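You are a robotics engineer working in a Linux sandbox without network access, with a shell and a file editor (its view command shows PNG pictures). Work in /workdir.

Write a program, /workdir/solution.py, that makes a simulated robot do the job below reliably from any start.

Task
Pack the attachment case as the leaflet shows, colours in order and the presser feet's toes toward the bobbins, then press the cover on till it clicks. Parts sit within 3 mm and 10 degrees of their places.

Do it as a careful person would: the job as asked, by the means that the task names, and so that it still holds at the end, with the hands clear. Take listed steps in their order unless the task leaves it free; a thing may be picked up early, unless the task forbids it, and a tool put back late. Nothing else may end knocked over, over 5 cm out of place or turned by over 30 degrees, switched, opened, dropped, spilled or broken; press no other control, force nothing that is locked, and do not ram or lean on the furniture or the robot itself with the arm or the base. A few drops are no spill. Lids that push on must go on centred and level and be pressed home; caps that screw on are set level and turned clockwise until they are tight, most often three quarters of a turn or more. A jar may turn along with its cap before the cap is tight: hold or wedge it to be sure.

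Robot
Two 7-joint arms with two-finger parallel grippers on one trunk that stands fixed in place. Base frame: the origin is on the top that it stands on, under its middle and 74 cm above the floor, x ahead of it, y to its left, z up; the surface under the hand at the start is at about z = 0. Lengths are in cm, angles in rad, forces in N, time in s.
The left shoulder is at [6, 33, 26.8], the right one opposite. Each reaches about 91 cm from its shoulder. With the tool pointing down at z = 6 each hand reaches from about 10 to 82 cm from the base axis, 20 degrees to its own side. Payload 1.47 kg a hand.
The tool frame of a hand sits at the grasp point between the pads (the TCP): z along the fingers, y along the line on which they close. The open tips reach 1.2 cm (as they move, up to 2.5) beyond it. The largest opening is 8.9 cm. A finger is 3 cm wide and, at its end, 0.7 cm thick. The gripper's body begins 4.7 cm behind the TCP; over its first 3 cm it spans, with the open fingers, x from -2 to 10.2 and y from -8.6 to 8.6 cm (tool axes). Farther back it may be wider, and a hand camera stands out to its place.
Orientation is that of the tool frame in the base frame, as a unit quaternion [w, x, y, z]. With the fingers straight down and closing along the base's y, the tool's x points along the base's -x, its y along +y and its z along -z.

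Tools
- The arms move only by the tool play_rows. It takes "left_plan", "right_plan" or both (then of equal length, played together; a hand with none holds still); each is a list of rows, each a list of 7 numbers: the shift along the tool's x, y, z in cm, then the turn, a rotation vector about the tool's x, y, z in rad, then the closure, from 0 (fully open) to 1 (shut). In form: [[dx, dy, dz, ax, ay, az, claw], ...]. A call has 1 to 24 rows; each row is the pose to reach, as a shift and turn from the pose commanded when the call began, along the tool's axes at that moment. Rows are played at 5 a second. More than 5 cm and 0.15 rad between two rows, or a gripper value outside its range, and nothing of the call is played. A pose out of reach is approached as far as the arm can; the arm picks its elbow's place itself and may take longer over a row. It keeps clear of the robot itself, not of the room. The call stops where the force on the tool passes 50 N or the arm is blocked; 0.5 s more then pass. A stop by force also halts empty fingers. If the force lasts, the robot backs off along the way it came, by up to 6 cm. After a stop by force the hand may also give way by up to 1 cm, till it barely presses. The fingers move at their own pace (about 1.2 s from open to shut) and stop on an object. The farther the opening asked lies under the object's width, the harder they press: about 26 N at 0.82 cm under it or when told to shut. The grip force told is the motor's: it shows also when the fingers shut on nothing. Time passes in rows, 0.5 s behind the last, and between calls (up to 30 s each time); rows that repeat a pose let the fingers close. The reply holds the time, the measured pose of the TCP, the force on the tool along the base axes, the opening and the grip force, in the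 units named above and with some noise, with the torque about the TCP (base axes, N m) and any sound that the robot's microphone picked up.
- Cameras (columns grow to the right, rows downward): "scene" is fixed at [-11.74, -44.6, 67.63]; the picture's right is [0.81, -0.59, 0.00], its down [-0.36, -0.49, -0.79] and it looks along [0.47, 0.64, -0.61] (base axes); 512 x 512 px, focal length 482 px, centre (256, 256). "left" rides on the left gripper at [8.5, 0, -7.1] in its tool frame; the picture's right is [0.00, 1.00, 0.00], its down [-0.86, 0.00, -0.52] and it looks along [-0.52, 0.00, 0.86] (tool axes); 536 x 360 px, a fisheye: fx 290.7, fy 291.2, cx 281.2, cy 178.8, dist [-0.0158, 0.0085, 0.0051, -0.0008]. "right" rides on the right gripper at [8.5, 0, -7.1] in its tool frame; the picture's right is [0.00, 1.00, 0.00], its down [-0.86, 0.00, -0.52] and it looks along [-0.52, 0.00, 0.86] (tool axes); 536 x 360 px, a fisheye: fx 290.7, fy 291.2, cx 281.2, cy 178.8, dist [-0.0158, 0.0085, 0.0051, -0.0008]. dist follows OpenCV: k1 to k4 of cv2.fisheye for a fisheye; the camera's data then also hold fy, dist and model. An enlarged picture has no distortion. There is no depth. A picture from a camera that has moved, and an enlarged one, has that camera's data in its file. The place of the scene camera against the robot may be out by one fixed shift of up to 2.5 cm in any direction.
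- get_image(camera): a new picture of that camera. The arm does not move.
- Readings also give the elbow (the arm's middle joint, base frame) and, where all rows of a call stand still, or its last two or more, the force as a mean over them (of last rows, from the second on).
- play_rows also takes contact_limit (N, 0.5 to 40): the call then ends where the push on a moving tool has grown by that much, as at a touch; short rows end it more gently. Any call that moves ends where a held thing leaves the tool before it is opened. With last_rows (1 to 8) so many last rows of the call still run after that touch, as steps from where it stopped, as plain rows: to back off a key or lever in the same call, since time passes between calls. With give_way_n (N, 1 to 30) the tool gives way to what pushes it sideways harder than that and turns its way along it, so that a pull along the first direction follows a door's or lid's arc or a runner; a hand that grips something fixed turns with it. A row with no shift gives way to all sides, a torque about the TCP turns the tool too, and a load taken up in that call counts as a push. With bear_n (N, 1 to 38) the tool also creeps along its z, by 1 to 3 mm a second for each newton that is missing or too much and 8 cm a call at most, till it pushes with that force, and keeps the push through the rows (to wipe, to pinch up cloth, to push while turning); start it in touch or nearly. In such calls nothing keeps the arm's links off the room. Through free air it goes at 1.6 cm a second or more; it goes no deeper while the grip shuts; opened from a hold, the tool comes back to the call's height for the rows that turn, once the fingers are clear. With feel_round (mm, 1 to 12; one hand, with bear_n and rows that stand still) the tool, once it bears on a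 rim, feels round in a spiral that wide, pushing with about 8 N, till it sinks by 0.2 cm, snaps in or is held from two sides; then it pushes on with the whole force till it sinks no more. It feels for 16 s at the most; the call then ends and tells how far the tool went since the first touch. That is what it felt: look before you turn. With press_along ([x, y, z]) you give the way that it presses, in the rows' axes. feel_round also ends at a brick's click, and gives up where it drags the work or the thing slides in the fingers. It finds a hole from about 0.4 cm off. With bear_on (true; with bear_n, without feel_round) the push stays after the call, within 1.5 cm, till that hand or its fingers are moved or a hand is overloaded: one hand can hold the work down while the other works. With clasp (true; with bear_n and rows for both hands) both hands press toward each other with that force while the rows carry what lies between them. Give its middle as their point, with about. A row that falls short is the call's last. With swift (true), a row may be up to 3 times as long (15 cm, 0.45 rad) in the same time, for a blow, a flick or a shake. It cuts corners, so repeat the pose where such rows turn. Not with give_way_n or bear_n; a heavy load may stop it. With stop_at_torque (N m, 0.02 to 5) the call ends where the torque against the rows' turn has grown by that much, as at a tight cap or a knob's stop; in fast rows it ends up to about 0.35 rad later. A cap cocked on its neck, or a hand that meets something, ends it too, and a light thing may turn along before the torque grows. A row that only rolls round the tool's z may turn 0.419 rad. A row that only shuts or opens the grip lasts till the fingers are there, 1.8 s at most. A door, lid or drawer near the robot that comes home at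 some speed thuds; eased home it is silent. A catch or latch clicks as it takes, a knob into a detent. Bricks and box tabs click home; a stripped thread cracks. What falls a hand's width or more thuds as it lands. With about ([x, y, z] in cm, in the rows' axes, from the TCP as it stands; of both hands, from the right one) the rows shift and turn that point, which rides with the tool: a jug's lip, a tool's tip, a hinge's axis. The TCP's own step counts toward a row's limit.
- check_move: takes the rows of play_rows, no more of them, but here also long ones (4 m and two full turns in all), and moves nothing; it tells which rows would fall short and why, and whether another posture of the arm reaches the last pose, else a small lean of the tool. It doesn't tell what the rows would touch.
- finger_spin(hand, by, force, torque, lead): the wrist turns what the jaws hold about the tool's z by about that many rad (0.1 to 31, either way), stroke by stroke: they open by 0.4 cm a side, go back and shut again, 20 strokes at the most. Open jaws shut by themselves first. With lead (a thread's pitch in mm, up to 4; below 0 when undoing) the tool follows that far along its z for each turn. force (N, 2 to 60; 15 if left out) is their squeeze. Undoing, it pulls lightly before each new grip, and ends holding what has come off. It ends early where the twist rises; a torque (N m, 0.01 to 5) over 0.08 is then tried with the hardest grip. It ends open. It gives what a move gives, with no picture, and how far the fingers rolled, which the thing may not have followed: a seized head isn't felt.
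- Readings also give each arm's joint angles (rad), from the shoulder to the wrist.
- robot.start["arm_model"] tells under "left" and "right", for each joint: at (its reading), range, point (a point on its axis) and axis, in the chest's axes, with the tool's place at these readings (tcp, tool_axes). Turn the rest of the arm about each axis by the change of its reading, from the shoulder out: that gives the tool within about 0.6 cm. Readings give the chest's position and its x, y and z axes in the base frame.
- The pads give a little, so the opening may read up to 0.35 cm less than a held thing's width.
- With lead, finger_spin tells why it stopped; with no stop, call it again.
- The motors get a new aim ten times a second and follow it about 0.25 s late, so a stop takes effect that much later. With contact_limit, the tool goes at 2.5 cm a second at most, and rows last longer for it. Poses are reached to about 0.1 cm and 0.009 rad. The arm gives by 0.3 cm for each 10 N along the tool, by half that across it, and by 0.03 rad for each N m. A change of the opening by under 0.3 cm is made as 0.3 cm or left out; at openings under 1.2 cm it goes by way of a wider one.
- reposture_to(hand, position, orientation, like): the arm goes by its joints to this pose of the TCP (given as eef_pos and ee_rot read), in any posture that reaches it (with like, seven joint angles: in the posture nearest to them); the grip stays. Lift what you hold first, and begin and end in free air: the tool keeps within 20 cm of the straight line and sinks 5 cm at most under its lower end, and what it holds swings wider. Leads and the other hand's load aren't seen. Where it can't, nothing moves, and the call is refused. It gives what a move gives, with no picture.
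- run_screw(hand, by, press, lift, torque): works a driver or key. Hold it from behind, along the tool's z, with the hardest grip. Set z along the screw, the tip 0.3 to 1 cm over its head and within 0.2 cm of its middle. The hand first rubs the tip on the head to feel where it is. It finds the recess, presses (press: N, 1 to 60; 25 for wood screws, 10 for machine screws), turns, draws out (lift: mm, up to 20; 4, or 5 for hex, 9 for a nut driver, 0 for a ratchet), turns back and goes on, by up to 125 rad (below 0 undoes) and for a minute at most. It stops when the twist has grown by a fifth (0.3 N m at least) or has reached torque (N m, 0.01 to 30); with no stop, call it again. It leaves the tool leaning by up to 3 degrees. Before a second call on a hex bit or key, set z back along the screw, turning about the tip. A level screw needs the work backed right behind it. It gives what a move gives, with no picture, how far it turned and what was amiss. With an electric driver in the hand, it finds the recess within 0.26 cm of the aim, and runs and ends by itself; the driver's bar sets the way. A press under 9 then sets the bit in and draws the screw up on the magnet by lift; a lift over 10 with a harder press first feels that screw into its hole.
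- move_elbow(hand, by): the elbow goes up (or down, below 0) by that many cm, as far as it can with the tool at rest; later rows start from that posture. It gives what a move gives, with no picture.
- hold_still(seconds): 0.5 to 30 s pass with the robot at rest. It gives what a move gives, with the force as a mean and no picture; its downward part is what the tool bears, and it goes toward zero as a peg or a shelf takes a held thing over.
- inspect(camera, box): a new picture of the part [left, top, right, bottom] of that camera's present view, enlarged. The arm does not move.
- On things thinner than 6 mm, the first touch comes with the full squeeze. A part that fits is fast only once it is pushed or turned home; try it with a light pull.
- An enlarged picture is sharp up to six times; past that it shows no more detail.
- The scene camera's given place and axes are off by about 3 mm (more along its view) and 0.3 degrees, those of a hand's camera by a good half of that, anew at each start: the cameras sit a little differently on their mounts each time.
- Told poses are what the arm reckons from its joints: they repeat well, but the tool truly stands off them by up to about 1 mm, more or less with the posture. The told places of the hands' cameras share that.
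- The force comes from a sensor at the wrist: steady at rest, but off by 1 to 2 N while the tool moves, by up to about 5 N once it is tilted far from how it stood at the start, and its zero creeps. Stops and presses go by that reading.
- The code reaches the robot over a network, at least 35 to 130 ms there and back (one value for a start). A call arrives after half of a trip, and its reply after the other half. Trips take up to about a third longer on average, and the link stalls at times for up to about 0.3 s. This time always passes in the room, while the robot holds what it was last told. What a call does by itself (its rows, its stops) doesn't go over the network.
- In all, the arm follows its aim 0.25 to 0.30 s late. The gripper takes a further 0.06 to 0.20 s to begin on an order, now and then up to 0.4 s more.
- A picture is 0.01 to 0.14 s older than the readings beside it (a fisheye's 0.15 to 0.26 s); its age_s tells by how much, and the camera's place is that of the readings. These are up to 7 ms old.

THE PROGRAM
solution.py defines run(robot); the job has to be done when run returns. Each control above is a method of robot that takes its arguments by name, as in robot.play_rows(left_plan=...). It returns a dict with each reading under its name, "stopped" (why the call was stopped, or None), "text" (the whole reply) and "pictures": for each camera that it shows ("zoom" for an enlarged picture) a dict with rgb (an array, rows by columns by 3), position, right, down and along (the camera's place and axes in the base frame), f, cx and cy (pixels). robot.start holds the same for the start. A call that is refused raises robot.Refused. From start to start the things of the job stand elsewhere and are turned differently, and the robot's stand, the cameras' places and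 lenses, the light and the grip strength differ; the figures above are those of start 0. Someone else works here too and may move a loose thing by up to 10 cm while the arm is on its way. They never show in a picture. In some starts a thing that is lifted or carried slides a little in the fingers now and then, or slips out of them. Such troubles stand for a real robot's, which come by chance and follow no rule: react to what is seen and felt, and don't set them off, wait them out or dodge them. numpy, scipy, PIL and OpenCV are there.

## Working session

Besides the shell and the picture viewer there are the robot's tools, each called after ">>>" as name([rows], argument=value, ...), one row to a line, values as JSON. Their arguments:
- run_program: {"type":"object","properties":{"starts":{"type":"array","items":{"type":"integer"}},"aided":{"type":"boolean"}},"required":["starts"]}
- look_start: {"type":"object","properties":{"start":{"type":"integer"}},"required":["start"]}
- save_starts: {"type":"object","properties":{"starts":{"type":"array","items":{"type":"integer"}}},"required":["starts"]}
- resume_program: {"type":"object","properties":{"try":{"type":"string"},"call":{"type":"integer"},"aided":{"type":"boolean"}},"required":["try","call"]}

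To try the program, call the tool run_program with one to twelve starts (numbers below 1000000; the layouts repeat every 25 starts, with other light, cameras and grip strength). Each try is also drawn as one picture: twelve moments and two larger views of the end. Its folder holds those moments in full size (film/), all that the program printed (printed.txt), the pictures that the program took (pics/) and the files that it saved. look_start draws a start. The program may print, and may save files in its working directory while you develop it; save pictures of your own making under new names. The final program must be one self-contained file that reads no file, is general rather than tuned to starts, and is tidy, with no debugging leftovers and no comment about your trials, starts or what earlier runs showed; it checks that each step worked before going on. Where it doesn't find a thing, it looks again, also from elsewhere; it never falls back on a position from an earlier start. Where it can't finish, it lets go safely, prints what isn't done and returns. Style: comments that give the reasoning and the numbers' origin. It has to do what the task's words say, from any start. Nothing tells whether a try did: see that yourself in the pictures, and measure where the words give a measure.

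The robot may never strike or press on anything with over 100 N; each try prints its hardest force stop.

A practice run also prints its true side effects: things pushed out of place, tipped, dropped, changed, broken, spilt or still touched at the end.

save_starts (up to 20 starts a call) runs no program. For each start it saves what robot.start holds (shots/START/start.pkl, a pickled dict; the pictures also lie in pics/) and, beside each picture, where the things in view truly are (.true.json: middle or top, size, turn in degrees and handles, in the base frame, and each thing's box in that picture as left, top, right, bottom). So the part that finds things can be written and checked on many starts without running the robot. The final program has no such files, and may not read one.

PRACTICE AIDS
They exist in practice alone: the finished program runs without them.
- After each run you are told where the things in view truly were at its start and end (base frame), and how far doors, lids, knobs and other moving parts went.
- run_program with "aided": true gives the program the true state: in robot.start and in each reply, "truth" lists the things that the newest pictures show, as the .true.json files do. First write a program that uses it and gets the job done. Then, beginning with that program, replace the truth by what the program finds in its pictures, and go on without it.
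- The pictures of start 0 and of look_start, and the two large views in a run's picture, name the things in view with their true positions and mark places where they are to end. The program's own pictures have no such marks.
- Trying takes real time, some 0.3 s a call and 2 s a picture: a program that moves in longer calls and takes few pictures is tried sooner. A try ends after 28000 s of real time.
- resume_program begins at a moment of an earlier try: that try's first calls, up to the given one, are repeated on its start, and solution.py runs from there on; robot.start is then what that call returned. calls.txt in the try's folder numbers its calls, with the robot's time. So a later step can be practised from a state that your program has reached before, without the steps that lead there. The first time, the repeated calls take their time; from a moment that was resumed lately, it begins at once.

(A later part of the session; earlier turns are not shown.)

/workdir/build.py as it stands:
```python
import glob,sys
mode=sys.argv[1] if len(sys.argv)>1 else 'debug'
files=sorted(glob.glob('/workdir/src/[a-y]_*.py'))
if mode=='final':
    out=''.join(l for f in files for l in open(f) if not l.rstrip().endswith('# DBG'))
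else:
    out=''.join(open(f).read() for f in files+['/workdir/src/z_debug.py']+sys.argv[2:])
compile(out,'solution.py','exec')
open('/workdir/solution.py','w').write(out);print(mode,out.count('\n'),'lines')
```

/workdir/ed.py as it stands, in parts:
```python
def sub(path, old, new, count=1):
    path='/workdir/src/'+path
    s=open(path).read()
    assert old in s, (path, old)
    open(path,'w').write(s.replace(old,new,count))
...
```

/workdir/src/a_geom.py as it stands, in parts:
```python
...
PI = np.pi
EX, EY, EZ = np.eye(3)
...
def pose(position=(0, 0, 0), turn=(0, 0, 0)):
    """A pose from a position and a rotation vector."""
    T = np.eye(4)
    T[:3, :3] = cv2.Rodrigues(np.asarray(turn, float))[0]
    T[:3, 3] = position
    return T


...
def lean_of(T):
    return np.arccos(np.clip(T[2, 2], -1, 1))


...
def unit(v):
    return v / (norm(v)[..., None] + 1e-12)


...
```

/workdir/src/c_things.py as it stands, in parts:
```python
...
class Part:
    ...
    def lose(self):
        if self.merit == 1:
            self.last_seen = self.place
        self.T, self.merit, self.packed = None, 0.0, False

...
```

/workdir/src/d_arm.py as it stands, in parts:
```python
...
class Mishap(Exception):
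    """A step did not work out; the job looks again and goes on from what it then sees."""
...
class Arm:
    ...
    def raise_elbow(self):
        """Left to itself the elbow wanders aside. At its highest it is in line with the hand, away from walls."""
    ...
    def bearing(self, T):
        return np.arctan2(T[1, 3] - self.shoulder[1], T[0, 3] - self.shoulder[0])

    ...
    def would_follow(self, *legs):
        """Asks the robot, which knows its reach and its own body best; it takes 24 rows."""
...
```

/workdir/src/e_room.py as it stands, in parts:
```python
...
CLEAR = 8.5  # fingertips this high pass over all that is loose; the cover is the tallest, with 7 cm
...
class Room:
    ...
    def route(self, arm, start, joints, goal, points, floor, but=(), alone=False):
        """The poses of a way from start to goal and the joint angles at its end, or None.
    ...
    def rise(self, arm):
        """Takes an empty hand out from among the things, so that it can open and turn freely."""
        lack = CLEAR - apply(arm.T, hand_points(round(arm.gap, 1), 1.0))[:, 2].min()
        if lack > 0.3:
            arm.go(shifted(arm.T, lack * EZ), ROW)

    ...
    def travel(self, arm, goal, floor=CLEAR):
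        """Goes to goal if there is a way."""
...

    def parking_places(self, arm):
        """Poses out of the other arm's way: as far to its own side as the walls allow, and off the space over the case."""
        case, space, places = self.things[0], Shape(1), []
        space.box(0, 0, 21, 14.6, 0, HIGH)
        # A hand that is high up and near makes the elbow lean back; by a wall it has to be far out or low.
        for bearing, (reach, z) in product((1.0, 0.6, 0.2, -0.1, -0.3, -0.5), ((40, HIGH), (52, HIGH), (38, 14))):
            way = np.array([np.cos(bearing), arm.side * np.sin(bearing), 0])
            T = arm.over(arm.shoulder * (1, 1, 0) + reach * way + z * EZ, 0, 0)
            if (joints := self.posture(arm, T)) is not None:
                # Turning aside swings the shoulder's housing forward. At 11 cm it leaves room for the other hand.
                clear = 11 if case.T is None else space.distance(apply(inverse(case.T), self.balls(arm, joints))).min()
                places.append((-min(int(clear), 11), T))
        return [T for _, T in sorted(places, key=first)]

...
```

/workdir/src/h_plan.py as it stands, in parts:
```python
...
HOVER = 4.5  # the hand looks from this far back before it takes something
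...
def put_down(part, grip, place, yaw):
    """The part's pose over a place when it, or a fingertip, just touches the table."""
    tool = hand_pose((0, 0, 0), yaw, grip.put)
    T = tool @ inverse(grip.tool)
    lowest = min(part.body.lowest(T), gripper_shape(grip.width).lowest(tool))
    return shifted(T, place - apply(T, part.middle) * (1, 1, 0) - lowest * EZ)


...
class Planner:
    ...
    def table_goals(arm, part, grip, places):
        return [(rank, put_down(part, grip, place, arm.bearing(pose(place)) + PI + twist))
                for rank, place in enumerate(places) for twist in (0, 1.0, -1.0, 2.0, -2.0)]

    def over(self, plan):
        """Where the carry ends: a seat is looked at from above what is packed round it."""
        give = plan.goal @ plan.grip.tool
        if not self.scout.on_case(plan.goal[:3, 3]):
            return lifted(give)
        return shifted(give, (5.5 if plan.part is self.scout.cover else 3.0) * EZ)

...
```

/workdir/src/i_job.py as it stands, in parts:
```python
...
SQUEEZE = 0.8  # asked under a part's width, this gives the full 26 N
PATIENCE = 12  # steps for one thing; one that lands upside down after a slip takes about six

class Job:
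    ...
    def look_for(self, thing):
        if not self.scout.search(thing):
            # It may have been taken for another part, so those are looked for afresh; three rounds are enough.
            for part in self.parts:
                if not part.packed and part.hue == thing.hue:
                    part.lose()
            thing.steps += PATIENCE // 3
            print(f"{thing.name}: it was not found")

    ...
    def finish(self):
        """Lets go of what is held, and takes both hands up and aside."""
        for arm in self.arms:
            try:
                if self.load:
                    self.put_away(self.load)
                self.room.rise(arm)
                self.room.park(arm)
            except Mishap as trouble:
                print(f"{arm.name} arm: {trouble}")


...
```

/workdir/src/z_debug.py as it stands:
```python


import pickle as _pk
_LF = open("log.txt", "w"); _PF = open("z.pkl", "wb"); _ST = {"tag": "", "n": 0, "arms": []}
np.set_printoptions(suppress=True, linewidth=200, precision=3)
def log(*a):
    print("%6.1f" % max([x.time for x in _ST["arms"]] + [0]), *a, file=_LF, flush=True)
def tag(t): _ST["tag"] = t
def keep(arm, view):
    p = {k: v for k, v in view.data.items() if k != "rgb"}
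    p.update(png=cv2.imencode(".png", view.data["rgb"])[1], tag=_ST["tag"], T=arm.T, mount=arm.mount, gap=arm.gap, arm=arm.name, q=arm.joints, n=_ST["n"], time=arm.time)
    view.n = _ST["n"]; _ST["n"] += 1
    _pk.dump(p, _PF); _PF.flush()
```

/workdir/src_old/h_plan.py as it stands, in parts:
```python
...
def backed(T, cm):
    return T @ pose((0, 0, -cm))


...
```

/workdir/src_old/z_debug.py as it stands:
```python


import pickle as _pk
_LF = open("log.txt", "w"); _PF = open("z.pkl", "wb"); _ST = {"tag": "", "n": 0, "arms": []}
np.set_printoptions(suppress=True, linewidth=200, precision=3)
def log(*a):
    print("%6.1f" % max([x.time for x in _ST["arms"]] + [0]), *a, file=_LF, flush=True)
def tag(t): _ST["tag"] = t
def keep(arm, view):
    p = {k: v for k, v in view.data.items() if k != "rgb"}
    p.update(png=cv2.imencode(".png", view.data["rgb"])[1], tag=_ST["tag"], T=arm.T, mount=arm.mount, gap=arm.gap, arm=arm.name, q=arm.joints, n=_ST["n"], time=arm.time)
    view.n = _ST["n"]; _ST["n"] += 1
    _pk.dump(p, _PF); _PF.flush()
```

```bash
cd /workdir && pkill -f sim.py; cat ed.py; cat > tmp.py <<'EOF'
from ed import *
sub('src/e_room.py','''    def parking_places(self, arm):''','''    def back_off(self, arm, goal):
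        """Takes the hand upright into the open, 40 cm from its shoulder, and turns it there as it is at goal."""
        way = unit((goal[:3, 3] - arm.shoulder) * (1, 1, 0))
        stand = arm.over(arm.shoulder * (1, 1, 0) + 40 * way + 16 * EZ, arm.twist(goal), 0)
        return abs(stand - arm.T).max() > 0.3 and self.travel(arm, stand)

    def parking_places(self, arm):''')
sub('src/h_plan.py','''        self.room.rise(arm)
        arm.raise_elbow()
        way = self.room.route(arm, arm.T, arm.joints, backed(take, HOVER), points, CLEAR, [part])
        return way[0] if way and arm.would_follow(way[0], [take], onward, [goal @ grip.tool]) else None
''','''        # By a wall there may be no room to turn the hand, so the second try starts from the open.
        for retry in (False, True):
            if retry and not self.room.back_off(arm, take):
                break
            self.room.rise(arm)
            arm.raise_elbow()
            way = self.room.route(arm, arm.T, arm.joints, backed(take, HOVER), points, CLEAR, [part])
            if way and arm.would_follow(way[0], [take], onward, [goal @ grip.tool]):
                return way[0]
        return None
''')
sub('src/h_plan.py','''        return [(rank, put_down(part, grip, place, arm.bearing(pose(place)) + PI + twist))
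                for rank, place in enumerate(places) for twist in (0, 1.0, -1.0, 2.0, -2.0)]
''','''        """(cost, goal) pairs at the places. A part that will fall over again is turned, so that the next grip can do better."""
        goals = []
        for (rank, place), twist in product(enumerate(places), (0, 1.0, -1.0, 2.0, -2.0)):
            goal = put_down(part, grip, place, arm.bearing(pose(place)) + PI + twist)
            unturned = abs(twist - arm.twist(part.T @ grip.tool)) < 1.4
            goals.append((rank + 3 * (unturned and 0.7 < lean_of(goal) < PI - 0.7 * part.on_peg), goal))
        return goals
''')
sub('src/i_job.py','PATIENCE = 12  # steps for one thing; one that lands upside down after a slip takes about six','PATIENCE = 24  # steps for one thing; one that lands upside down after a slip takes about eight')
sub('src/i_job.py','''        part.lose()
        raise Mishap("no arm can take it where it lies")''','''        part.lose()
        part.steps += PATIENCE // 8
        raise Mishap("no arm can take it where it lies")''')
EOF
python tmp.py && python build.py debug && MOVES=0.15 timeout 550 python sim.py 0.3 11 12 21 && MOVES=0.15 timeout 550 python sim.py 0.3 12 6
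```

```text
def sub(path, old, new, count=1):
    path='/workdir/src/'+path
    s=open(path).read()
    assert old in s, (path, old)
    open(path,'w').write(s.replace(old,new,count))
def span(path, a, b, new):
    """replace from the start of a up to the start of b"""
    path='/workdir/src/'+path
    s=open(path).read()
    i=s.index(a); j=len(s) if b is None else s.index(b,i+1)
    open(path,'w').write(s[:i]+new+s[j:])Traceback (most recent call last):
  File "/workdir/tmp.py", line 2, in <module>
    sub('src/e_room.py','''    def parking_places(self, arm):''','''    def back_off(self, arm, goal):
    ~~~^^^^^^^^^^^^^^^^^^^^^^^^^^^^^^^^^^^^^^^^^^^^^^^^^^^^^^^^^^^^^^^^^^^^^^^^^^^^^^^^^^^^^^^^^^^^^^^
            """Takes the hand upright into the open, 40 cm from its shoulder, and turns it there as it is at goal."""
            ^^^^^^^^^^^^^^^^^^^^^^^^^^^^^^^^^^^^^^^^^^^^^^^^^^^^^^^^^^^^^^^^^^^^^^^^^^^^^^^^^^^^^^^^^^^^^^^^^^^^^^^^^
    ...<3 lines>...
    
    
        def parking_places(self, arm):''')
        ^^^^^^^^^^^^^^^^^^^^^^^^^^^^^^^^^^
  File "/workdir/ed.py", line 3, in sub
    s=open(path).read()
      ~~~~^^^^^^
FileNotFoundError: [Errno 2] No such file or directory: '/workdir/src/src/e_room.py'
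```

```bash
cd /workdir && sed -i "s#'src/#'#" tmp.py && python tmp.py && python build.py debug && MOVES=0.15 timeout 280 python sim.py 0.3 11 12 21 && MOVES=0.15 timeout 250 python sim.py 0.3 12 6
```

```text
debug 2468 lines
12 11  ok t 456 cpu 20 steps 32 max 9 drops 3 puts 2 failopt 0 parks 5 j3 0.8 top 7.4 mis 6 {'purple needle pack'}
21 11  ok t 639 cpu 42 steps 37 max 9 drops 3 puts 8 failopt 18 parks 5 j3 1.3 top 7.1 mis 5 
6 12  ok t 450 cpu 38 steps 27 max 9 drops 4 puts 3 failopt 24 parks 4 j3 1.4 top 7.1 mis 4 
```

```bash
cd /workdir && (nohup sh -c 'for s in 21 22; do MOVES=0.1 python sim.py 0.2 $s 0 1 2 3 4 5 6 7 8 9 10 11 12 13 14 15 16 17 18 19 20 21 22 23 24; done' > v/simbatch2.txt 2>&1 &)
```

```text
(no output)
```

>>> run_program(starts=[103,106,109,112,113,114,116,121,123,124])

```text
start 103: the program ran to its end; ended at 651 s after 415 calls; force stops 0; side effects: none; picture: runs/030_start103/film.png
truly, at the start (base frame, cm): plastic bobbin middle [9.2, -19.4, 0.5], turned 35.0 degrees; plastic bobbin middle [36.8, -36.1, 0.5], turned 25.0 degrees; plastic bobbin middle [40.6, -55.4, 0.5], turned -89.0 degrees; plastic bobbin middle [54.4, -36.9, 0.5], turned -165.0 degrees; bobbin case middle [19.3, -41.0, 0.7], turned 99.0 degrees; bobbin case middle [40.0, -44.4, 0.7], turned 173.0 degrees; zip foot middle [31.5, -38.8, 1.2], turned -19.0 degrees; gliding foot middle [22.7, -34.6, 1.2], turned -65.0 degrees; hemming foot middle [49.5, -34.7, 1.2], turned -122.0 degrees; needle pack middle [33.6, -29.1, 0.8], turned 101.0 degrees; needle pack middle [18.7, -2.3, 0.8], turned -136.0 degrees; oil bottle middle [14.6, -21.0, 2.1], turned -59.0 degrees; seam guide middle [25.5, -50.9, 0.8], turned -115.0 degrees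; clear cover middle [20.0, 14.5, 3.5], turned 23.0 degrees; case leaflet middle [52.8, -6.6, 13.3], turned -83.0 degrees; attachment case middle [31.0, -11.5, 1.3], turned -90.0 degrees
truly, at the end (base frame, cm): plastic bobbin middle [26.5, -4.0, 2.1], turned 33.0 degrees; plastic bobbin middle [26.5, -7.6, 2.1], turned 112.0 degrees; plastic bobbin middle [26.5, -11.2, 2.1], turned 2.0 degrees; plastic bobbin middle [26.5, -14.8, 2.1], turned -74.0 degrees; bobbin case middle [26.8, -18.9, 1.9], turned -90.0 degrees; bobbin case middle [30.7, -18.9, 1.9], turned 90.0 degrees; zip foot middle [30.8, -3.8, 2.4], turned -90.0 degrees; gliding foot middle [30.8, -7.3, 2.4], turned -90.0 degrees; hemming foot middle [30.8, -11.0, 2.4], turned -90.0 degrees; needle pack middle [35.4, -5.1, 2.0], turned -90.0 degrees; needle pack middle [35.4, -11.2, 2.0], turned -90.0 degrees; oil bottle middle [35.1, -18.5, 3.3], turned -59.0 degrees; seam guide middle [30.8, -14.9, 2.0], turned -90.0 degrees; clear cover middle [31.0, -11.5, 4.5], turned -90.0 degrees; winder leaflet middle [37.9, -95.0, 13.3], turned -90.0 degrees
All parts are packed, and the cover has clicked home.

start 106: the program ran to its end; ended at 677 s after 462 calls; force stops 0; side effects: none; picture: runs/030_start106/film.png
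truly, at the start (base frame, cm): plastic bobbin middle [20.5, -29.7, 0.5], turned -63.0 degrees; plastic bobbin middle [43.0, -11.9, 0.5], turned -100.0 degrees; plastic bobbin middle [40.8, -19.8, 0.5], turned 74.0 degrees; plastic bobbin middle [47.4, -14.5, 0.5], turned -74.0 degrees; bobbin case middle [37.6, -9.7, 0.7], turned -4.0 degrees; bobbin case middle [24.0, -21.1, 0.7], turned 65.0 degrees; zip foot middle [9.8, -4.4, 1.2], turned -120.0 degrees; gliding foot middle [14.4, -14.1, 1.2], turned -160.0 degrees; hemming foot middle [35.8, -23.2, 1.2], turned -85.0 degrees; needle pack middle [30.9, -17.4, 0.8], turned 173.0 degrees; needle pack middle [38.1, 9.8, 0.8], turned 113.0 degrees; oil bottle middle [8.1, -17.4, 2.1], turned 43.0 degrees; seam guide middle [32.1, -7.3, 0.8], turned -75.0 degrees; clear cover middle [27.3, 43.9, 3.5], turned -179.0 degrees; case leaflet middle [51.9, 12.5, 13.3], turned -90.0 degrees; attachment case middle [26.0, 8.5, 1.3], turned -90.0 degrees
truly, at the end (base frame, cm): plastic bobbin middle [21.5, 16.0, 2.1], turned -64.0 degrees; plastic bobbin middle [21.4, 12.4, 2.1], turned -97.0 degrees; plastic bobbin middle [21.5, 8.8, 2.1], turned 73.0 degrees; plastic bobbin middle [21.4, 5.2, 2.1], turned -73.0 degrees; bobbin case middle [25.6, 1.2, 1.9], turned 90.0 degrees; bobbin case middle [21.7, 1.1, 1.9], turned 90.0 degrees; zip foot middle [25.7, 16.2, 2.4], turned -90.0 degrees; gliding foot middle [25.7, 12.7, 2.4], turned -90.0 degrees; hemming foot middle [25.7, 9.1, 2.4], turned -90.0 degrees; needle pack middle [30.4, 15.0, 2.0], turned -90.0 degrees; needle pack middle [30.3, 8.8, 2.0], turned 90.0 degrees; oil bottle middle [30.0, 1.6, 3.3], turned 44.0 degrees; seam guide middle [25.7, 5.1,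 2.0], turned -90.0 degrees; clear cover middle [26.0, 8.6, 4.5], turned 90.0 degrees; winder leaflet middle [32.9, -75.0, 13.3], turned -90.0 degrees
yellow bobbin: it slipped out of the fingers
hemming foot: it is not where it was
All parts are packed, and the cover has clicked home.

start 109: the program ran to its end; ended at 675 s after 461 calls; force stops 0; side effects: none; picture: runs/030_start109/film.png
truly, at the start (base frame, cm): plastic bobbin middle [30.6, -41.2, 0.5], turned -51.0 degrees; plastic bobbin middle [37.7, -3.1, 0.5], turned -25.0 degrees; plastic bobbin middle [14.8, -40.0, 0.5], turned 151.0 degrees; plastic bobbin middle [2.8, -12.7, 0.5], turned 163.0 degrees; bobbin case middle [33.9, -16.6, 0.7], turned 23.0 degrees; bobbin case middle [10.1, -9.7, 0.7], turned 3.0 degrees; zip foot middle [40.9, -30.9, 1.2], turned -124.0 degrees; gliding foot middle [37.7, -12.0, 1.2], turned -131.0 degrees; hemming foot middle [8.6, -17.1, 1.2], turned -14.0 degrees; needle pack middle [29.4, -29.7, 0.8], turned 162.0 degrees; needle pack middle [16.0, -12.3, 0.8], turned 163.0 degrees; oil bottle middle [48.8, -32.5, 2.1], turned 160.0 degrees; seam guide middle [26.8, -18.2, 0.8], turned -166.0 degrees; clear cover middle [28.2, 29.0, 3.5], turned 163.0 degrees; case leaflet middle [52.4, 7.2, 13.3], turned -89.0 degrees; attachment case middle [26.0, 3.5, 1.3], turned -90.0 degrees
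truly, at the end (base frame, cm): plastic bobbin middle [21.4, 10.9, 2.1], turned 39.0 degrees; plastic bobbin middle [21.5, 7.3, 2.1], turned -114.0 degrees; plastic bobbin middle [21.4, 3.7, 2.1], turned -119.0 degrees; plastic bobbin middle [21.4, 0.1, 2.1], turned -109.0 degrees; bobbin case middle [25.6, -4.0, 1.9], turned 89.0 degrees; bobbin case middle [21.6, -4.1, 1.9], turned 90.0 degrees; zip foot middle [25.8, 11.1, 2.4], turned -90.0 degrees; gliding foot middle [25.7, 7.6, 2.4], turned -90.0 degrees; hemming foot middle [25.8, 3.9, 2.4], turned -90.0 degrees; needle pack middle [30.4, 9.8, 2.0], turned -90.0 degrees; needle pack middle [30.3, 3.6, 2.0], turned 90.0 degrees; oil bottle middle [30.0, -3.6, 3.3], turned 160.0 degrees; seam guide middle [25.8, 0.0, 2.0], turned -90.0 degrees; clear cover middle [25.9, 3.4, 4.5], turned 90.0 degrees; winder leaflet middle [32.9, -80.0, 13.3], turned -90.0 degrees
orange needle pack: it is not where it was
seam guide: it does not go into its seat
All parts are packed, and the cover has clicked home.

start 112: the program ran to its end; ended at 563 s after 384 calls; force stops 0; side effects: none; picture: runs/030_start112/film.png
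truly, at the start (base frame, cm): plastic bobbin middle [11.5, 4.4, 0.5], turned -3.0 degrees; plastic bobbin middle [38.0, 4.0, 0.5], turned 49.0 degrees; plastic bobbin middle [32.4, -16.3, 0.5], turned -135.0 degrees; plastic bobbin middle [38.6, -31.1, 0.5], turned -132.0 degrees; bobbin case middle [26.7, -33.1, 0.7], turned 82.0 degrees; bobbin case middle [37.3, 22.7, 0.7], turned -63.0 degrees; zip foot middle [29.9, -11.0, 1.2], turned 175.0 degrees; gliding foot middle [20.8, -3.1, 1.2], turned -148.0 degrees; hemming foot middle [25.4, -1.5, 1.2], turned 10.0 degrees; needle pack middle [28.1, -27.5, 0.8], turned 23.0 degrees; needle pack middle [51.0, -18.3, 0.8], turned 170.0 degrees; oil bottle middle [22.2, -8.8, 2.1], turned 78.0 degrees; seam guide middle [38.6, -11.0, 0.8], turned 96.0 degrees; clear cover middle [23.0, 38.9, 3.5], turned 108.0 degrees; case leaflet middle [52.6, 16.8, 13.3], turned -92.0 degrees; winder leaflet middle [32.9, -70.0, 13.3], turned -90.0 degrees
truly, at the end (base frame, cm): plastic bobbin middle [21.5, 20.9, 2.1], turned -8.0 degrees; plastic bobbin middle [21.5, 17.3, 2.1], turned -41.0 degrees; plastic bobbin middle [21.5, 13.7, 2.1], turned -135.0 degrees; plastic bobbin middle [21.5, 10.1, 2.1], turned -42.0 degrees; bobbin case middle [25.7, 6.0, 1.9], turned 90.0 degrees; bobbin case middle [21.7, 5.9, 1.9], turned -90.0 degrees; zip foot middle [25.8, 21.2, 2.4], turned -90.0 degrees; gliding foot middle [25.8, 17.5, 2.4], turned -90.0 degrees; hemming foot middle [25.7, 13.9, 2.4], turned -90.0 degrees; needle pack middle [30.4, 19.8, 2.0], turned 90.0 degrees; needle pack middle [30.4, 13.6, 2.0], turned -90.0 degrees; oil bottle middle [30.0, 6.4, 3.3], turned 78.0 degrees; seam guide middle [25.8, 10.0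, 2.0], turned 90.0 degrees; clear cover middle [26.0, 13.4, 4.5], turned 90.0 degrees; winder leaflet middle [32.9, -70.0, 13.3], turned -90.0 degrees; case leaflet middle [52.6, 16.8, 13.3], turned -92.0 degrees
All parts are packed, and the cover has clicked home.

start 113: the program ran to its end; ended at 1565 s after 1146 calls; force stops 0; side effects: none; picture: runs/030_start113/film.png
truly, at the start (base frame, cm): plastic bobbin middle [48.0, -7.3, 0.5], turned 162.0 degrees; plastic bobbin middle [17.5, 3.8, 0.5], turned -122.0 degrees; plastic bobbin middle [38.4, -28.2, 0.5], turned 7.0 degrees; plastic bobbin middle [9.8, -3.5, 0.5], turned 162.0 degrees; bobbin case middle [53.1, -16.6, 0.7], turned 155.0 degrees; bobbin case middle [27.5, -4.1, 0.7], turned 145.0 degrees; zip foot middle [31.9, -11.3, 1.2], turned -2.0 degrees; gliding foot middle [45.8, -0.3, 1.2], turned 70.0 degrees; hemming foot middle [22.5, -4.9, 1.2], turned 170.0 degrees; needle pack middle [35.5, -2.8, 0.8], turned 142.0 degrees; needle pack middle [23.8, -17.9, 0.8], turned 74.0 degrees; oil bottle middle [17.6, 8.1, 2.1], turned 0.0 degrees; seam guide middle [15.3, 14.4, 0.8], turned 19.0 degrees; clear cover middle [24.1, 46.0, 3.5], turned -49.0 degrees; case leaflet middle [55.0, 25.2, 13.3], turned -83.0 degrees; attachment case middle [31.0, 18.5, 1.3], turned -90.0 degrees
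truly, at the end (base frame, cm): plastic bobbin middle [26.5, 26.0, 2.1], turned -136.0 degrees; plastic bobbin middle [26.5, 22.4, 2.1], turned -121.0 degrees; plastic bobbin middle [26.5, 18.8, 2.1], turned 98.0 degrees; plastic bobbin middle [26.5, 15.2, 2.1], turned -106.0 degrees; bobbin case middle [30.7, 11.1, 1.9], turned -90.0 degrees; bobbin case middle [26.8, 11.0, 1.9], turned 90.0 degrees; zip foot middle [30.8, 26.2, 2.4], turned -89.0 degrees; gliding foot middle [30.9, 22.5, 2.4], turned -90.0 degrees; hemming foot middle [30.8, 19.0, 2.4], turned -89.0 degrees; needle pack middle [35.5, 24.9, 2.0], turned 90.0 degrees; needle pack middle [35.3, 18.7, 2.0], turned 90.0 degrees; oil bottle middle [35.1, 11.6, 3.3], turned 0.0 degrees; seam guide middle [30.7, 15.1, 2.0], turned -90.0 degrees; clear cover middle [31.0, 18.5, 4.6], turned -90.0 degrees; winder leaflet middle [37.9, -65.0, 13.3], turned -90.0 degrees; scrap tray middle [14.0, -84.5, 1.3], turned -90.0 degrees
red bobbin: it slipped out of the fingers
bobbin case: it slipped out of the fingers
cover: the case is not where it was
case: it was not found
case: it was not found
case: it was not found
Not done: cover

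start 114: the program ran to its end; ended at 656 s after 430 calls; force stops 0; side effects: none; picture: runs/030_start114/film.png
truly, at the start (base frame, cm): plastic bobbin middle [26.2, -3.0, 0.5], turned -59.0 degrees; plastic bobbin middle [37.0, -18.6, 0.5], turned 60.0 degrees; plastic bobbin middle [20.5, -4.9, 0.5], turned 140.0 degrees; plastic bobbin middle [30.5, -12.4, 0.5], turned 10.0 degrees; bobbin case middle [41.3, -9.5, 0.7], turned -73.0 degrees; bobbin case middle [56.5, -7.5, 0.7], turned 53.0 degrees; zip foot middle [5.3, 23.2, 1.2], turned 69.0 degrees; gliding foot middle [42.6, -0.6, 1.2], turned -142.0 degrees; hemming foot middle [49.0, -12.5, 1.2], turned 20.0 degrees; needle pack middle [52.6, 0.6, 0.8], turned 78.0 degrees; needle pack middle [35.6, -0.6, 0.8], turned -40.0 degrees; oil bottle middle [22.5, 1.8, 2.1], turned 34.0 degrees; seam guide middle [24.2, -13.6, 0.8], turned -3.0 degrees; clear cover middle [20.5, 50.8, 3.5], turned -50.0 degrees; case leaflet middle [51.5, 32.5, 13.3], turned -86.0 degrees; attachment case middle [26.0, 23.5, 1.3], turned -90.0 degrees
truly, at the end (base frame, cm): plastic bobbin middle [21.5, 31.0, 2.1], turned -68.0 degrees; plastic bobbin middle [21.5, 27.4, 2.1], turned 159.0 degrees; plastic bobbin middle [21.5, 23.8, 2.1], turned 140.0 degrees; plastic bobbin middle [21.5, 20.2, 2.1], turned 10.0 degrees; bobbin case middle [25.7, 16.1, 1.9], turned -90.0 degrees; bobbin case middle [21.7, 16.2, 1.9], turned 90.0 degrees; zip foot middle [25.8, 31.3, 2.4], turned -90.0 degrees; gliding foot middle [25.8, 27.6, 2.4], turned -90.0 degrees; hemming foot middle [25.8, 24.0, 2.4], turned -90.0 degrees; needle pack middle [30.3, 30.0, 2.0], turned 90.0 degrees; needle pack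 middle [30.4, 23.7, 2.0], turned -90.0 degrees; oil bottle middle [30.0, 16.6, 3.3], turned 35.0 degrees; seam guide middle [25.7, 20.1, 2.0], turned 90.0 degrees; clear cover middle [26.0, 23.5, 4.5], turned -90.0 degrees; winder leaflet middle [32.9, -60.0, 13.3], turned -90.0 degrees; case leaflet middle [51.5, 32.5, 13.3], turned -86.0 degrees
All parts are packed, and the cover has clicked home.

start 116: the program ran to its end; ended at 664 s after 448 calls; force stops 0; side effects: none; picture: runs/030_start116/film.png
truly, at the start (base frame, cm): plastic bobbin middle [38.5, -10.8, 0.5], turned 128.0 degrees; plastic bobbin middle [50.3, -7.5, 0.5], turned -37.0 degrees; plastic bobbin middle [49.5, -20.7, 0.5], turned -88.0 degrees; plastic bobbin middle [25.1, -7.8, 0.5], turned -136.0 degrees; bobbin case middle [36.7, -16.3, 0.7], turned 68.0 degrees; bobbin case middle [8.1, -14.2, 0.7], turned 77.0 degrees; zip foot middle [47.5, -13.0, 1.2], turned -58.0 degrees; gliding foot middle [42.1, 26.3, 1.2], turned -176.0 degrees; hemming foot middle [31.3, -19.4, 1.2], turned -155.0 degrees; needle pack middle [42.6, 20.0, 0.8], turned 110.0 degrees; needle pack middle [30.8, 2.1, 0.8], turned 5.0 degrees; oil bottle middle [32.1, -7.9, 2.1], turned 177.0 degrees; seam guide middle [16.7, -9.4, 0.8], turned -142.0 degrees; clear cover middle [25.0, 46.6, 3.5], turned -57.0 degrees; case leaflet middle [57.8, 19.6, 13.3], turned -91.0 degrees; attachment case middle [31.0, 18.5, 1.3], turned -90.0 degrees
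truly, at the end (base frame, cm): plastic bobbin middle [26.5, 26.0, 2.1], turned 128.0 degrees; plastic bobbin middle [26.5, 22.4, 2.1], turned 22.0 degrees; plastic bobbin middle [26.5, 18.8, 2.1], turned 2.0 degrees; plastic bobbin middle [26.5, 15.3, 2.1], turned -46.0 degrees; bobbin case middle [30.8, 11.1, 1.9], turned 89.0 degrees; bobbin case middle [26.8, 11.1, 1.9], turned 90.0 degrees; zip foot middle [30.8, 26.2, 2.4], turned -90.0 degrees; gliding foot middle [30.8, 22.6, 2.4], turned -90.0 degrees; hemming foot middle [30.9, 19.0, 2.4], turned -90.0 degrees; needle pack middle [35.4, 24.9, 2.0], turned -90.0 degrees; needle pack middle [35.4, 18.7, 2.0], turned 90.0 degrees; oil bottle middle [35.0, 11.5, 3.3], turned 177.0 degrees; seam guide middle [30.8, 15.1, 2.0], turned -90.0 degrees; clear cover middle [31.0, 18.5, 4.5], turned -90.0 degrees; winder leaflet middle [37.9, -65.0, 13.3], turned -90.0 degrees; scrap tray middle [14.0, -84.5, 1.3], turned -90.0 degrees
yellow bobbin: it slipped out of the fingers
hemming foot: it slipped out of the fingers
hemming foot: it is not where it was
All parts are packed, and the cover has clicked home.

start 121: the program ran to its end; ended at 617 s after 427 calls; force stops 0; side effects: none; picture: runs/030_start121/film.png
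truly, at the start (base frame, cm): plastic bobbin middle [21.9, -19.1, 0.5], turned 105.0 degrees; plastic bobbin middle [44.2, -30.4, 0.5], turned 74.0 degrees; plastic bobbin middle [64.3, -44.0, 0.5], turned 113.0 degrees; plastic bobbin middle [15.5, -28.7, 0.5], turned -155.0 degrees; bobbin case middle [38.6, -64.5, 0.7], turned -13.0 degrees; bobbin case middle [20.8, -49.8, 0.7], turned 99.0 degrees; zip foot middle [47.9, -25.8, 1.2], turned -123.0 degrees; gliding foot middle [24.5, -9.3, 1.2], turned 138.0 degrees; hemming foot middle [28.6, -35.0, 1.2], turned 123.0 degrees; needle pack middle [40.4, -57.6, 0.8], turned 64.0 degrees; needle pack middle [32.9, -41.3, 0.8], turned -10.0 degrees; oil bottle middle [50.5, -31.7, 2.1], turned -31.0 degrees; seam guide middle [38.3, -33.5, 0.8], turned 127.0 degrees; clear cover middle [19.9, 7.2, 3.5], turned 11.0 degrees; case leaflet middle [57.3, -0.3, 13.3], turned -84.0 degrees; attachment case middle [36.0, -16.5, 1.3], turned -90.0 degrees
truly, at the end (base frame, cm): plastic bobbin middle [31.4, -9.1, 2.1], turned 105.0 degrees; plastic bobbin middle [31.4, -12.7, 2.1], turned 157.0 degrees; plastic bobbin middle [31.4, -16.3, 2.1], turned 112.0 degrees; plastic bobbin middle [31.4, -19.9, 2.1], turned -157.0 degrees; bobbin case middle [31.6, -24.0, 1.9], turned 90.0 degrees; bobbin case middle [35.6, -24.0, 1.9], turned 90.0 degrees; zip foot middle [35.7, -8.9, 2.4], turned -90.0 degrees; gliding foot middle [35.7, -12.5, 2.4], turned -90.0 degrees; hemming foot middle [35.7, -16.1, 2.4], turned -90.0 degrees; needle pack middle [40.3, -10.2, 2.0], turned 90.0 degrees; needle pack middle [40.3, -16.3, 2.0], turned 90.0 degrees; oil bottle middle [39.9, -23.5, 3.3], turned -31.0 degrees; seam guide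 middle [35.7, -20.0, 2.0], turned 90.0 degrees; clear cover middle [35.9, -16.5, 4.5], turned -90.0 degrees; case leaflet middle [57.3, -0.3, 13.3], turned -84.0 degrees; felt washer middle [5.5, -83.2, 1.9], turned -90.0 degrees
bobbin case: the jaws did not close on it as they should
All parts are packed, and the cover has clicked home.

start 123: the program ran to its end; ended at 518 s after 336 calls; force stops 0; side effects: none; picture: runs/030_start123/film.png
truly, at the start (base frame, cm): plastic bobbin middle [23.6, -57.3, 0.5], turned -33.0 degrees; plastic bobbin middle [62.9, -42.1, 0.5], turned 154.0 degrees; plastic bobbin middle [23.9, -52.8, 0.5], turned -74.0 degrees; plastic bobbin middle [35.4, -37.4, 0.5], turned -176.0 degrees; bobbin case middle [40.4, -45.7, 0.7], turned 140.0 degrees; bobbin case middle [64.0, -37.1, 0.7], turned 89.0 degrees; zip foot middle [41.7, -33.8, 1.2], turned 51.0 degrees; gliding foot middle [45.2, -46.0, 1.2], turned -142.0 degrees; hemming foot middle [33.5, -48.5, 1.2], turned 13.0 degrees; needle pack middle [57.5, -43.0, 0.8], turned -179.0 degrees; needle pack middle [21.3, -29.0, 0.8], turned 151.0 degrees; oil bottle middle [40.4, -2.2, 2.1], turned -32.0 degrees; seam guide middle [50.6, -35.7, 0.8], turned -133.0 degrees; clear cover middle [18.1, 9.8, 3.5], turned 15.0 degrees; case leaflet middle [60.2, -7.6, 13.3], turned -90.0 degrees; attachment case middle [36.0, -16.5, 1.3], turned -90.0 degrees
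truly, at the end (base frame, cm): plastic bobbin middle [31.4, -9.0, 2.1], turned 56.0 degrees; plastic bobbin middle [31.5, -12.6, 2.1], turned -116.0 degrees; plastic bobbin middle [31.5, -16.2, 2.1], turned 23.0 degrees; plastic bobbin middle [31.5, -19.8, 2.1], turned -176.0 degrees; bobbin case middle [35.7, -24.0, 1.9], turned -90.0 degrees; bobbin case middle [31.6, -23.9, 1.9], turned 90.0 degrees; zip foot middle [35.7, -8.9, 2.4], turned -90.0 degrees; gliding foot middle [35.8, -12.5, 2.4], turned -90.0 degrees; hemming foot middle [35.7, -16.0, 2.4], turned -90.0 degrees; needle pack middle [40.4, -10.1, 2.0], turned -90.0 degrees; needle pack middle [40.3, -16.3, 2.0], turned 90.0 degrees; oil bottle middle [40.0, -23.5, 3.3], turned -32.0 degrees; seam guide middle [35.7, -19.9, 2.0], turned -90.0 degrees; clear cover middle [36.0, -16.5, 4.5], turned -90.0 degrees; felt washer middle [5.5, -83.2, 1.9], turned -90.0 degrees
gliding foot: it is not where it was
All parts are packed, and the cover has clicked home.

start 124: the program ran to its end; ended at 741 s after 468 calls; force stops 0; side effects: none; picture: runs/030_start124/film.png
truly, at the start (base frame, cm): plastic bobbin middle [40.0, -15.1, 0.5], turned -138.0 degrees; plastic bobbin middle [15.0, -4.5, 0.5], turned -113.0 degrees; plastic bobbin middle [37.5, 5.7, 0.5], turned -63.0 degrees; plastic bobbin middle [17.2, -29.2, 0.5], turned 63.0 degrees; bobbin case middle [36.3, -9.4, 0.7], turned -103.0 degrees; bobbin case middle [26.8, -23.6, 0.7], turned 0.0 degrees; zip foot middle [32.1, -33.8, 1.2], turned 172.0 degrees; gliding foot middle [38.1, -21.4, 1.2], turned -64.0 degrees; hemming foot middle [29.4, -6.5, 1.2], turned -35.0 degrees; needle pack middle [23.3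, -12.5, 0.8], turned -120.0 degrees; needle pack middle [7.9, -2.4, 0.8], turned -65.0 degrees; oil bottle middle [25.3, -37.8, 2.1], turned 132.0 degrees; seam guide middle [10.7, 6.4, 0.8], turned 140.0 degrees; clear cover middle [29.1, 37.3, 3.5], turned 115.0 degrees; case leaflet middle [52.4, 11.9, 13.3], turned -91.0 degrees; winder leaflet middle [32.9, -75.0, 13.3], turned -90.0 degrees
truly, at the end (base frame, cm): plastic bobbin middle [21.4, 16.1, 2.1], turned -138.0 degrees; plastic bobbin middle [21.5, 12.5, 2.1], turned -7.0 degrees; plastic bobbin middle [21.5, 8.8, 2.1], turned -154.0 degrees; plastic bobbin middle [21.5, 5.2, 2.1], turned 154.0 degrees; bobbin case middle [25.7, 1.2, 1.9], turned -90.0 degrees; bobbin case middle [21.7, 1.1, 1.9], turned -90.0 degrees; zip foot middle [25.7, 16.3, 2.4], turned -90.0 degrees; gliding foot middle [25.8, 12.7, 2.4], turned -90.0 degrees; hemming foot middle [25.7, 9.1, 2.4], turned -90.0 degrees; needle pack middle [30.4, 15.0, 2.0], turned -90.0 degrees; needle pack middle [30.4, 8.7, 2.0], turned -90.0 degrees; oil bottle middle [30.0, 1.6, 3.3], turned 132.0 degrees; seam guide middle [25.8, 5.1, 2.0], turned 90.0 degrees; clear cover middle [26.0, 8.6, 4.5], turned 90.0 degrees; winder leaflet middle [32.9, -75.0, 13.3], turned -90.0 degrees
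yellow bobbin: the jaws did not close on it as they should
All parts are packed, and the cover has clicked home.
```

```bash
cd /workdir && cat v/simbatch2.txt | awk '{print}' | grep -c ok; grep BAD v/simbatch2.txt; grep -v "elbow\|rollout failed\|no route\|speck\|option.*None\|in seat" runs/030_start113/log.txt | awk '/== cover/{c++} c>=1' | cut -c1-200 | head -70
```

```text
50
 564.7 == cover [24.12 45.59  3.5 ]
 570.4 case fit 106 0.68 [30.963 18.537  0.019] [0.   0.   0.01]
 576.5 case fit 107 0.67 [30.934 18.557  0.019] [0.    0.    0.014]
 576.5 == cover [24.12 45.59  3.5 ]
 592.4 parked right [ 27.54 -66.69  35.94] -1.0
 592.4 option left cover cost 3.6 w 1.60 1.4 lean 0.00 put 0.00 twists -1.46 -1.03 goal [30.9 18.6  1. ] 15
 597.5 cover fit 0.68 [24.183 45.902 -0.066] [-0.002 -0.003  2.299]
 602.7 gripped 1.59 [0.007 0.038 0.009] [-0.1 -0.4  0.2]
 602.7 carry 16 top 7.4
 606.8 case fit 109 0.41 [31.032 18.497  0.001] [-0.    0.    0.01]
 609.9 spot case 0.2825398 [26.5 47. ]
 609.9 MISHAP cover the case is not where it was
 627.0 == case False
 633.2 spot case 0.16442604 [31.5 18.5]
 633.2 cover fit 0.46 [30.465 18.348  0.337] [0.016 0.009 1.576]
 633.2 clutter 8 (array([ 28. , -92.5,   0. ]), array([ 56., -44.,  27.]))
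 640.2 spot case 0.18713355 [46.  13.5]
 640.2 cover fit 0.53 [30.854 18.823  0.649] [0.011 0.003 1.583]
 640.2 clutter 8 (array([ 28. , -92.5,   0. ]), array([ 56., -44.,  27.]))
 652.3 spot case 0.4045723 [-0.5 -3.5]
 652.3 case fit 116 0.11 [ 0.522 -3.322  0.001] [-0.     0.    -0.842]
 652.3 case fit 117 0.10 [ 0.76  -2.543 -0.001] [0.    0.    2.392]
 652.3 clutter 8 (array([ 28. , -92.5,   0. ]), array([ 56., -44.,  27.]))
 667.9 spot case 0.26862174 [30.5 18.5]
 667.9 clutter 8 (array([ 28. , -92.5,   0. ]), array([ 56., -44.,  27.]))
 678.3 spot case 0.1852686 [ 6.  -2.5]
 678.3 clutter 8 (array([ 28. , -92.5,   0. ]), array([ 56., -44.,  27.]))
 685.8 spot case 0.39355648 [-17.   24.5]
 685.8 case fit 121 0.10 [-18.246  25.655   0.   ] [-0.     0.    -3.135]
 685.8 case fit 122 0.12 [-18.241  24.401   0.   ] [0.    0.    0.007]
 685.8 clutter 8 (array([ 28. , -92.5,   0. ]), array([ 56., -44.,  27.]))
 699.5 spot case 0.4597004 [-13.   2.]
 699.5 case fit 124 0.12 [-13.431   2.898   0.   ] [0. 0. 0.]
 699.5 case fit 125 0.09 [-13.039   2.06    0.001] [0.    0.    3.141]
 699.5 clutter 8 (array([ 28. , -92.5,   0. ]), array([ 56., -44.,  27.]))
 707.4 spot case 0.24337623 [34. 18.]
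 707.4 clutter 8 (array([ 28. , -92.5,   0. ]), array([ 56., -44.,  27.]))
 711.6 spot case 0.35933593 [-3. -2.]
 711.6 case fit 128 0.11 [-4.256 -2.201  0.   ] [ 0.     0.    -1.549]
 711.6 case fit 129 0.11 [-4.142 -2.122 -0.   ] [-0.     0.     1.605]
 711.6 clutter 8 (array([ 28. , -92.5,   0. ]), array([ 56., -44.,  27.]))
 720.2 spot case 0.46759534 [-16. -17.]
 720.2 case fit 131 0.10 [-16.858 -18.149   0.001] [-0.    -0.    -3.113]
 720.2 case fit 132 0.12 [-16.251 -17.54    0.   ] [-0.     0.     0.017]
 720.2 clutter 8 (array([ 28. , -92.5,   0. ]), array([ 56., -44.,  27.]))
 725.9 spot case 0.4130322 [-7.5 -2.5]
 725.9 case fit 134 0.12 [-6.359 -2.534 -0.   ] [ 0.    -0.    -1.538]
 725.9 case fit 135 0.11 [-6.245 -2.182 -0.001] [-0.    -0.     1.599]
 725.9 clutter 8 (array([ 28. , -92.5,   0. ]), array([ 56., -44.,  27.]))
 733.8 spot case 0.48205438 [-17.5  21.5]
 733.8 case fit 137 0.12 [-18.439  21.851   0.   ] [-0.     0.    -3.136]
 733.8 case fit 138 0.11 [-18.438  21.855   0.   ] [0.    0.    0.006]
 733.8 clutter 8 (array([ 28. , -92.5,   0. ]), array([ 56., -44.,  27.]))
 748.6 spot case 0.47495633 [-17.  26.]
 748.6 case fit 140 0.10 [-18.166  25.053   0.   ] [-0.     0.    -3.134]
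 748.6 case fit 141 0.09 [-18.17   25.974  -0.   ] [-0.    -0.     0.009]
 748.6 clutter 8 (array([ 28. , -92.5,   0. ]), array([ 56., -44.,  27.]))
 754.4 spot case 0.35429832 [72.5 38.5]
 754.4 case fit 143 0.09 [72.874 39.749  0.   ] [-0.    -0.     0.124]
 754.4 case fit 144 0.09 [72.346 39.545  0.   ] [-0.     0.    -3.019]
 754.4 clutter 8 (array([ 28. , -92.5,   0. ]), array([ 56., -44.,  27.]))
 762.9 spot case 0.30893296 [82.5 32. ]
 762.9 case fit 146 0.07 [82.63  32.159  0.   ] [-0.    -0.     0.125]
 762.9 case fit 147 0.08 [82.611 32.4    0.   ] [-0.     0.    -3.017]
 762.9 clutter 8 (array([ 28. , -92.5,   0. ]), array([ 56., -44.,  27.]))
 771.5 spot case 0.47994515 [81.5 24.5]
 771.5 case fit 149 0.09 [81.814 24.344 -0.   ] [ 0.    -0.     0.125]
 771.5 case fit 150 0.09 [81.825 24.332 -0.   ] [ 0.     0.    -3.017]
 771.5 clutter 8 (array([ 28. , -92.5,   0. ]), array([ 56., -44.,  27.]))
 779.4 spot case 0.19607025 [32.  19.5]
```

```bash
cd /workdir && grep -v "elbow\|rollout failed\|no route\|speck\|option.*None\|in seat" runs/030_start109/log.txt | awk '/== seam/{c++} /== cover/{exit} c>=1' | cut -c1-200 | head -70; echo; grep -v "elbow\|rollout failed\|no route\|speck\|option.*None\|in seat" runs/030_start121/log.txt | grep -B6 -A12 MISHAP | cut -c1-200; echo;  grep -v "elbow\|rollout failed\|no route\|speck\|option.*None\|in seat" runs/030_start124/log.txt | grep -B6 -A12 MISHAP | cut -c1-200
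```

```text
 540.0 == seam guide [ 26.79 -18.18   0.8 ]
 541.5 option right seam guide cost 1.4 w 1.20 1.4 lean 0.00 put 0.00 twists -1.98 -1.05 goal [25.8  0.1  1.2] 17
 545.8 pick fit 91 0.86 [-0.012  0.012 -0.028] 0.01
 551.0 gripped 1.2 [-0.028 -0.032  0.032] [-0.6  0.3  0.1]
 551.0 carry 16 top 4.4
 555.1 case fit 92 0.88 [25.881  3.479 -0.021] [-0.001 -0.001 -0.   ]
 555.1 held fit 93 0.77 [-0.001  0.008 -0.051] [-0.    0.06 -0.  ]
 558.4 probe seam guide short 0.38 side [-0.011 -0.002] [-0.8  0.4  0.6]
 559.8 case fit 94 0.87 [25.924  3.502 -0.047] [-0.001  0.001 -0.   ]
 559.8 held fit 95 0.77 [-0.003  0.008 -0.051] [-0.    0.06  0.  ]
 563.4 probe seam guide short 0.19 side [ 0.038 -0.005] [-0.7  0.5  0.3]
 564.8 case fit 96 0.88 [25.915  3.515 -0.042] [0.001 0.    0.001]
 564.8 held fit 97 0.74 [-0.001  0.006 -0.055] [-0.     0.063  0.   ]
 567.9 probe seam guide short 0.41 side [-0.029 -0.026] [-0.6  0.   0.7]
 569.3 case fit 98 0.87 [25.908  3.53  -0.022] [0.001 0.001 0.002]
 569.3 held fit 99 0.77 [ 0.     0.006 -0.058] [-0.     0.063  0.001]
 572.9 probe seam guide short 0.18 side [-0.006 -0.002] [-1.   0.2  0.6]
 574.3 case fit 100 0.87 [25.925  3.52  -0.025] [-0.001  0.     0.   ]
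 574.3 held fit 101 0.77 [-0.05   0.015  0.004] [0.003 0.002 0.001]
 577.6 probe seam guide short 0.33 side [0.066 0.026] [-0.7  0.   0.2]
 579.0 case fit 102 0.88 [25.924  3.491 -0.027] [-0.001 -0.002  0.001]
 579.0 held fit 103 0.76 [ 0.001  0.006 -0.059] [-0.     0.064  0.   ]
 582.3 probe seam guide short 0.29 side [ 0.032 -0.001] [0.  0.1 0.2]
 583.7 MISHAP seam guide it does not go into its seat
 590.6 set down [-0.008  0.039 -0.025] lean 0.00 fall -0.03
 593.8 == seam guide False
 599.0 clutter 8 (array([  20. , -107.5,    0. ]), array([ 48. , -59.5,  27. ]))
 608.6 study seam guide 2 0.82 at [ 36.465 -26.956   0.743] lean 0.01 lowest -0.08
 608.6 == seam guide [ 36.46 -26.96   0.8 ]
 613.4 option right seam guide cost 0.4 w 1.20 1.4 lean 0.00 put 0.00 twists -1.02 -1.05 goal [25.7  0.1  1.2] 4
 615.1 pick fit 108 0.84 [ 0.007 -0.016 -0.028] -0.0
 620.3 gripped 1.2 [-0.009 -0.     0.029] [-0.6  0.5  0. ]
 620.3 carry 18 top 5.4
 624.8 case fit 109 0.88 [25.916  3.474 -0.03 ] [ 0.001 -0.001 -0.   ]
 624.8 held fit 110 0.74 [-0.048  0.009  0.002] [ 0.002  0.001 -0.   ]
 628.6 probe seam guide short -0.03 side [0.035 0.005] [-0.6  0.5  0.4]

 367.3 held fit 74 0.92 [ 0.057  0.02  -0.005] [0.    0.001 0.007]
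 371.6 probe bobbin case short -0.01 side [ 0.017 -0.016] [ 0.2 -0.4 -0.2]
 374.9 == bobbin case [ 20.9  -49.89   0.78]
 377.9 option right bobbin case cost 3.2 w 2.30 1.4 lean 0.50 put -0.50 twists -1.09 -0.99 goal [ 27.  -56.   -0.1] 16
 387.0 pick fit 76 0.80 [-0.166  0.061  0.005] 0.0
 392.1 gripped 1.48 [-0.031  0.055  0.028] [ 0.8 -0.4 -0.6]
 395.5 MISHAP bobbin case the jaws did not close on it as they should
 395.5 == bobbin case False
 401.1 clutter 7 (array([  32. , -108.5,    0. ]), array([ 60. , -78.5,  27. ]))
 426.2 study bobbin case 2 0.84 at [ 16.238 -43.607   0.876] lean 0.01 lowest 0.18
 426.2 == bobbin case [ 16.24 -43.61   0.79]
 432.9 option right bobbin case cost 3.8 w 2.30 1.4 lean 0.50 put -0.50 twists -0.10 0.00 goal [ 28.  -55.   -0.1] 23
 443.5 pick fit 81 0.76 [-0.054  0.026  0.009] -3.14
 448.9 gripped 2.29 [ 0.009 -0.009 -0.006] [ 1.7 -0.4  0.2]
 448.9 carry 11 top 2.5
 455.6 set down [ 0.014 -0.032  0.09 ] lean 0.00 fall 0.09
 458.8 == bobbin case [ 28.01 -55.03   0.79]
 460.2 option right bobbin case cost 1.0 w 2.30 1.4 lean 0.00 put 0.00 twists 1.04 -0.29 goal [ 35.7 -23.9   1.2] 11
 463.4 pick fit 82 0.77 [ 0.075 -0.056 -0.015] 0.01

 102.7 held fit 32 0.88 [-0.031  0.004 -0.004] [ 0.    -0.004 -0.   ]
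 108.0 probe red bobbin short 0.07 side [-0.032  0.023] [-0.2 -0.2  0.6]
 110.9 == yellow bobbin [15.27 -4.55  0.44]
 112.9 option right yellow bobbin cost 0.0 w 2.10 1.4 lean 0.00 put 0.00 twists 0.32 0.33 goal [21.5 12.4  1.6] 12
 116.3 pick fit 34 0.93 [-0.558  1.589  0.008] -0.0
 121.8 gripped 1.29 [-0.012  0.014 -0.013] [-0.3  0.   0.4]
 125.1 MISHAP yellow bobbin the jaws did not close on it as they should
 125.1 == yellow bobbin False
 128.5 case fit 36 0.91 [25.967  8.531 -0.004] [-0.    -0.     0.003]
 128.5 clutter 13 (array([  20., -102.,    0.]), array([ 64. , -53.5,  27. ]))
 138.0 study yellow bobbin 2 0.92 at [13.654  2.622  0.422] lean 0.01 lowest -0.04
 138.0 == yellow bobbin [13.65  2.62  0.45]
 138.0 option right yellow bobbin cost 1.2 w 2.10 1.4 lean 0.00 put 0.00 twists -1.62 0.33 goal [21.5 12.4  1.6] 8
 142.3 pick fit 41 0.92 [ 0.02  -0.005  0.007] -0.0
 147.9 gripped 2.08 [-0.007 -0.042  0.011] [0.1 0.  0.1]
 147.9 carry 18 top 4.6
 152.5 case fit 42 0.86 [25.983  8.491 -0.014] [-0.002 -0.     0.001]
 152.5 held fit 43 0.90 [ 0.006 -0.001 -0.003] [ 0.001 -0.001  0.   ]
 157.6 probe yellow bobbin short 0.07 side [0.035 0.022] [-0.2 -0.2  0.6]
```

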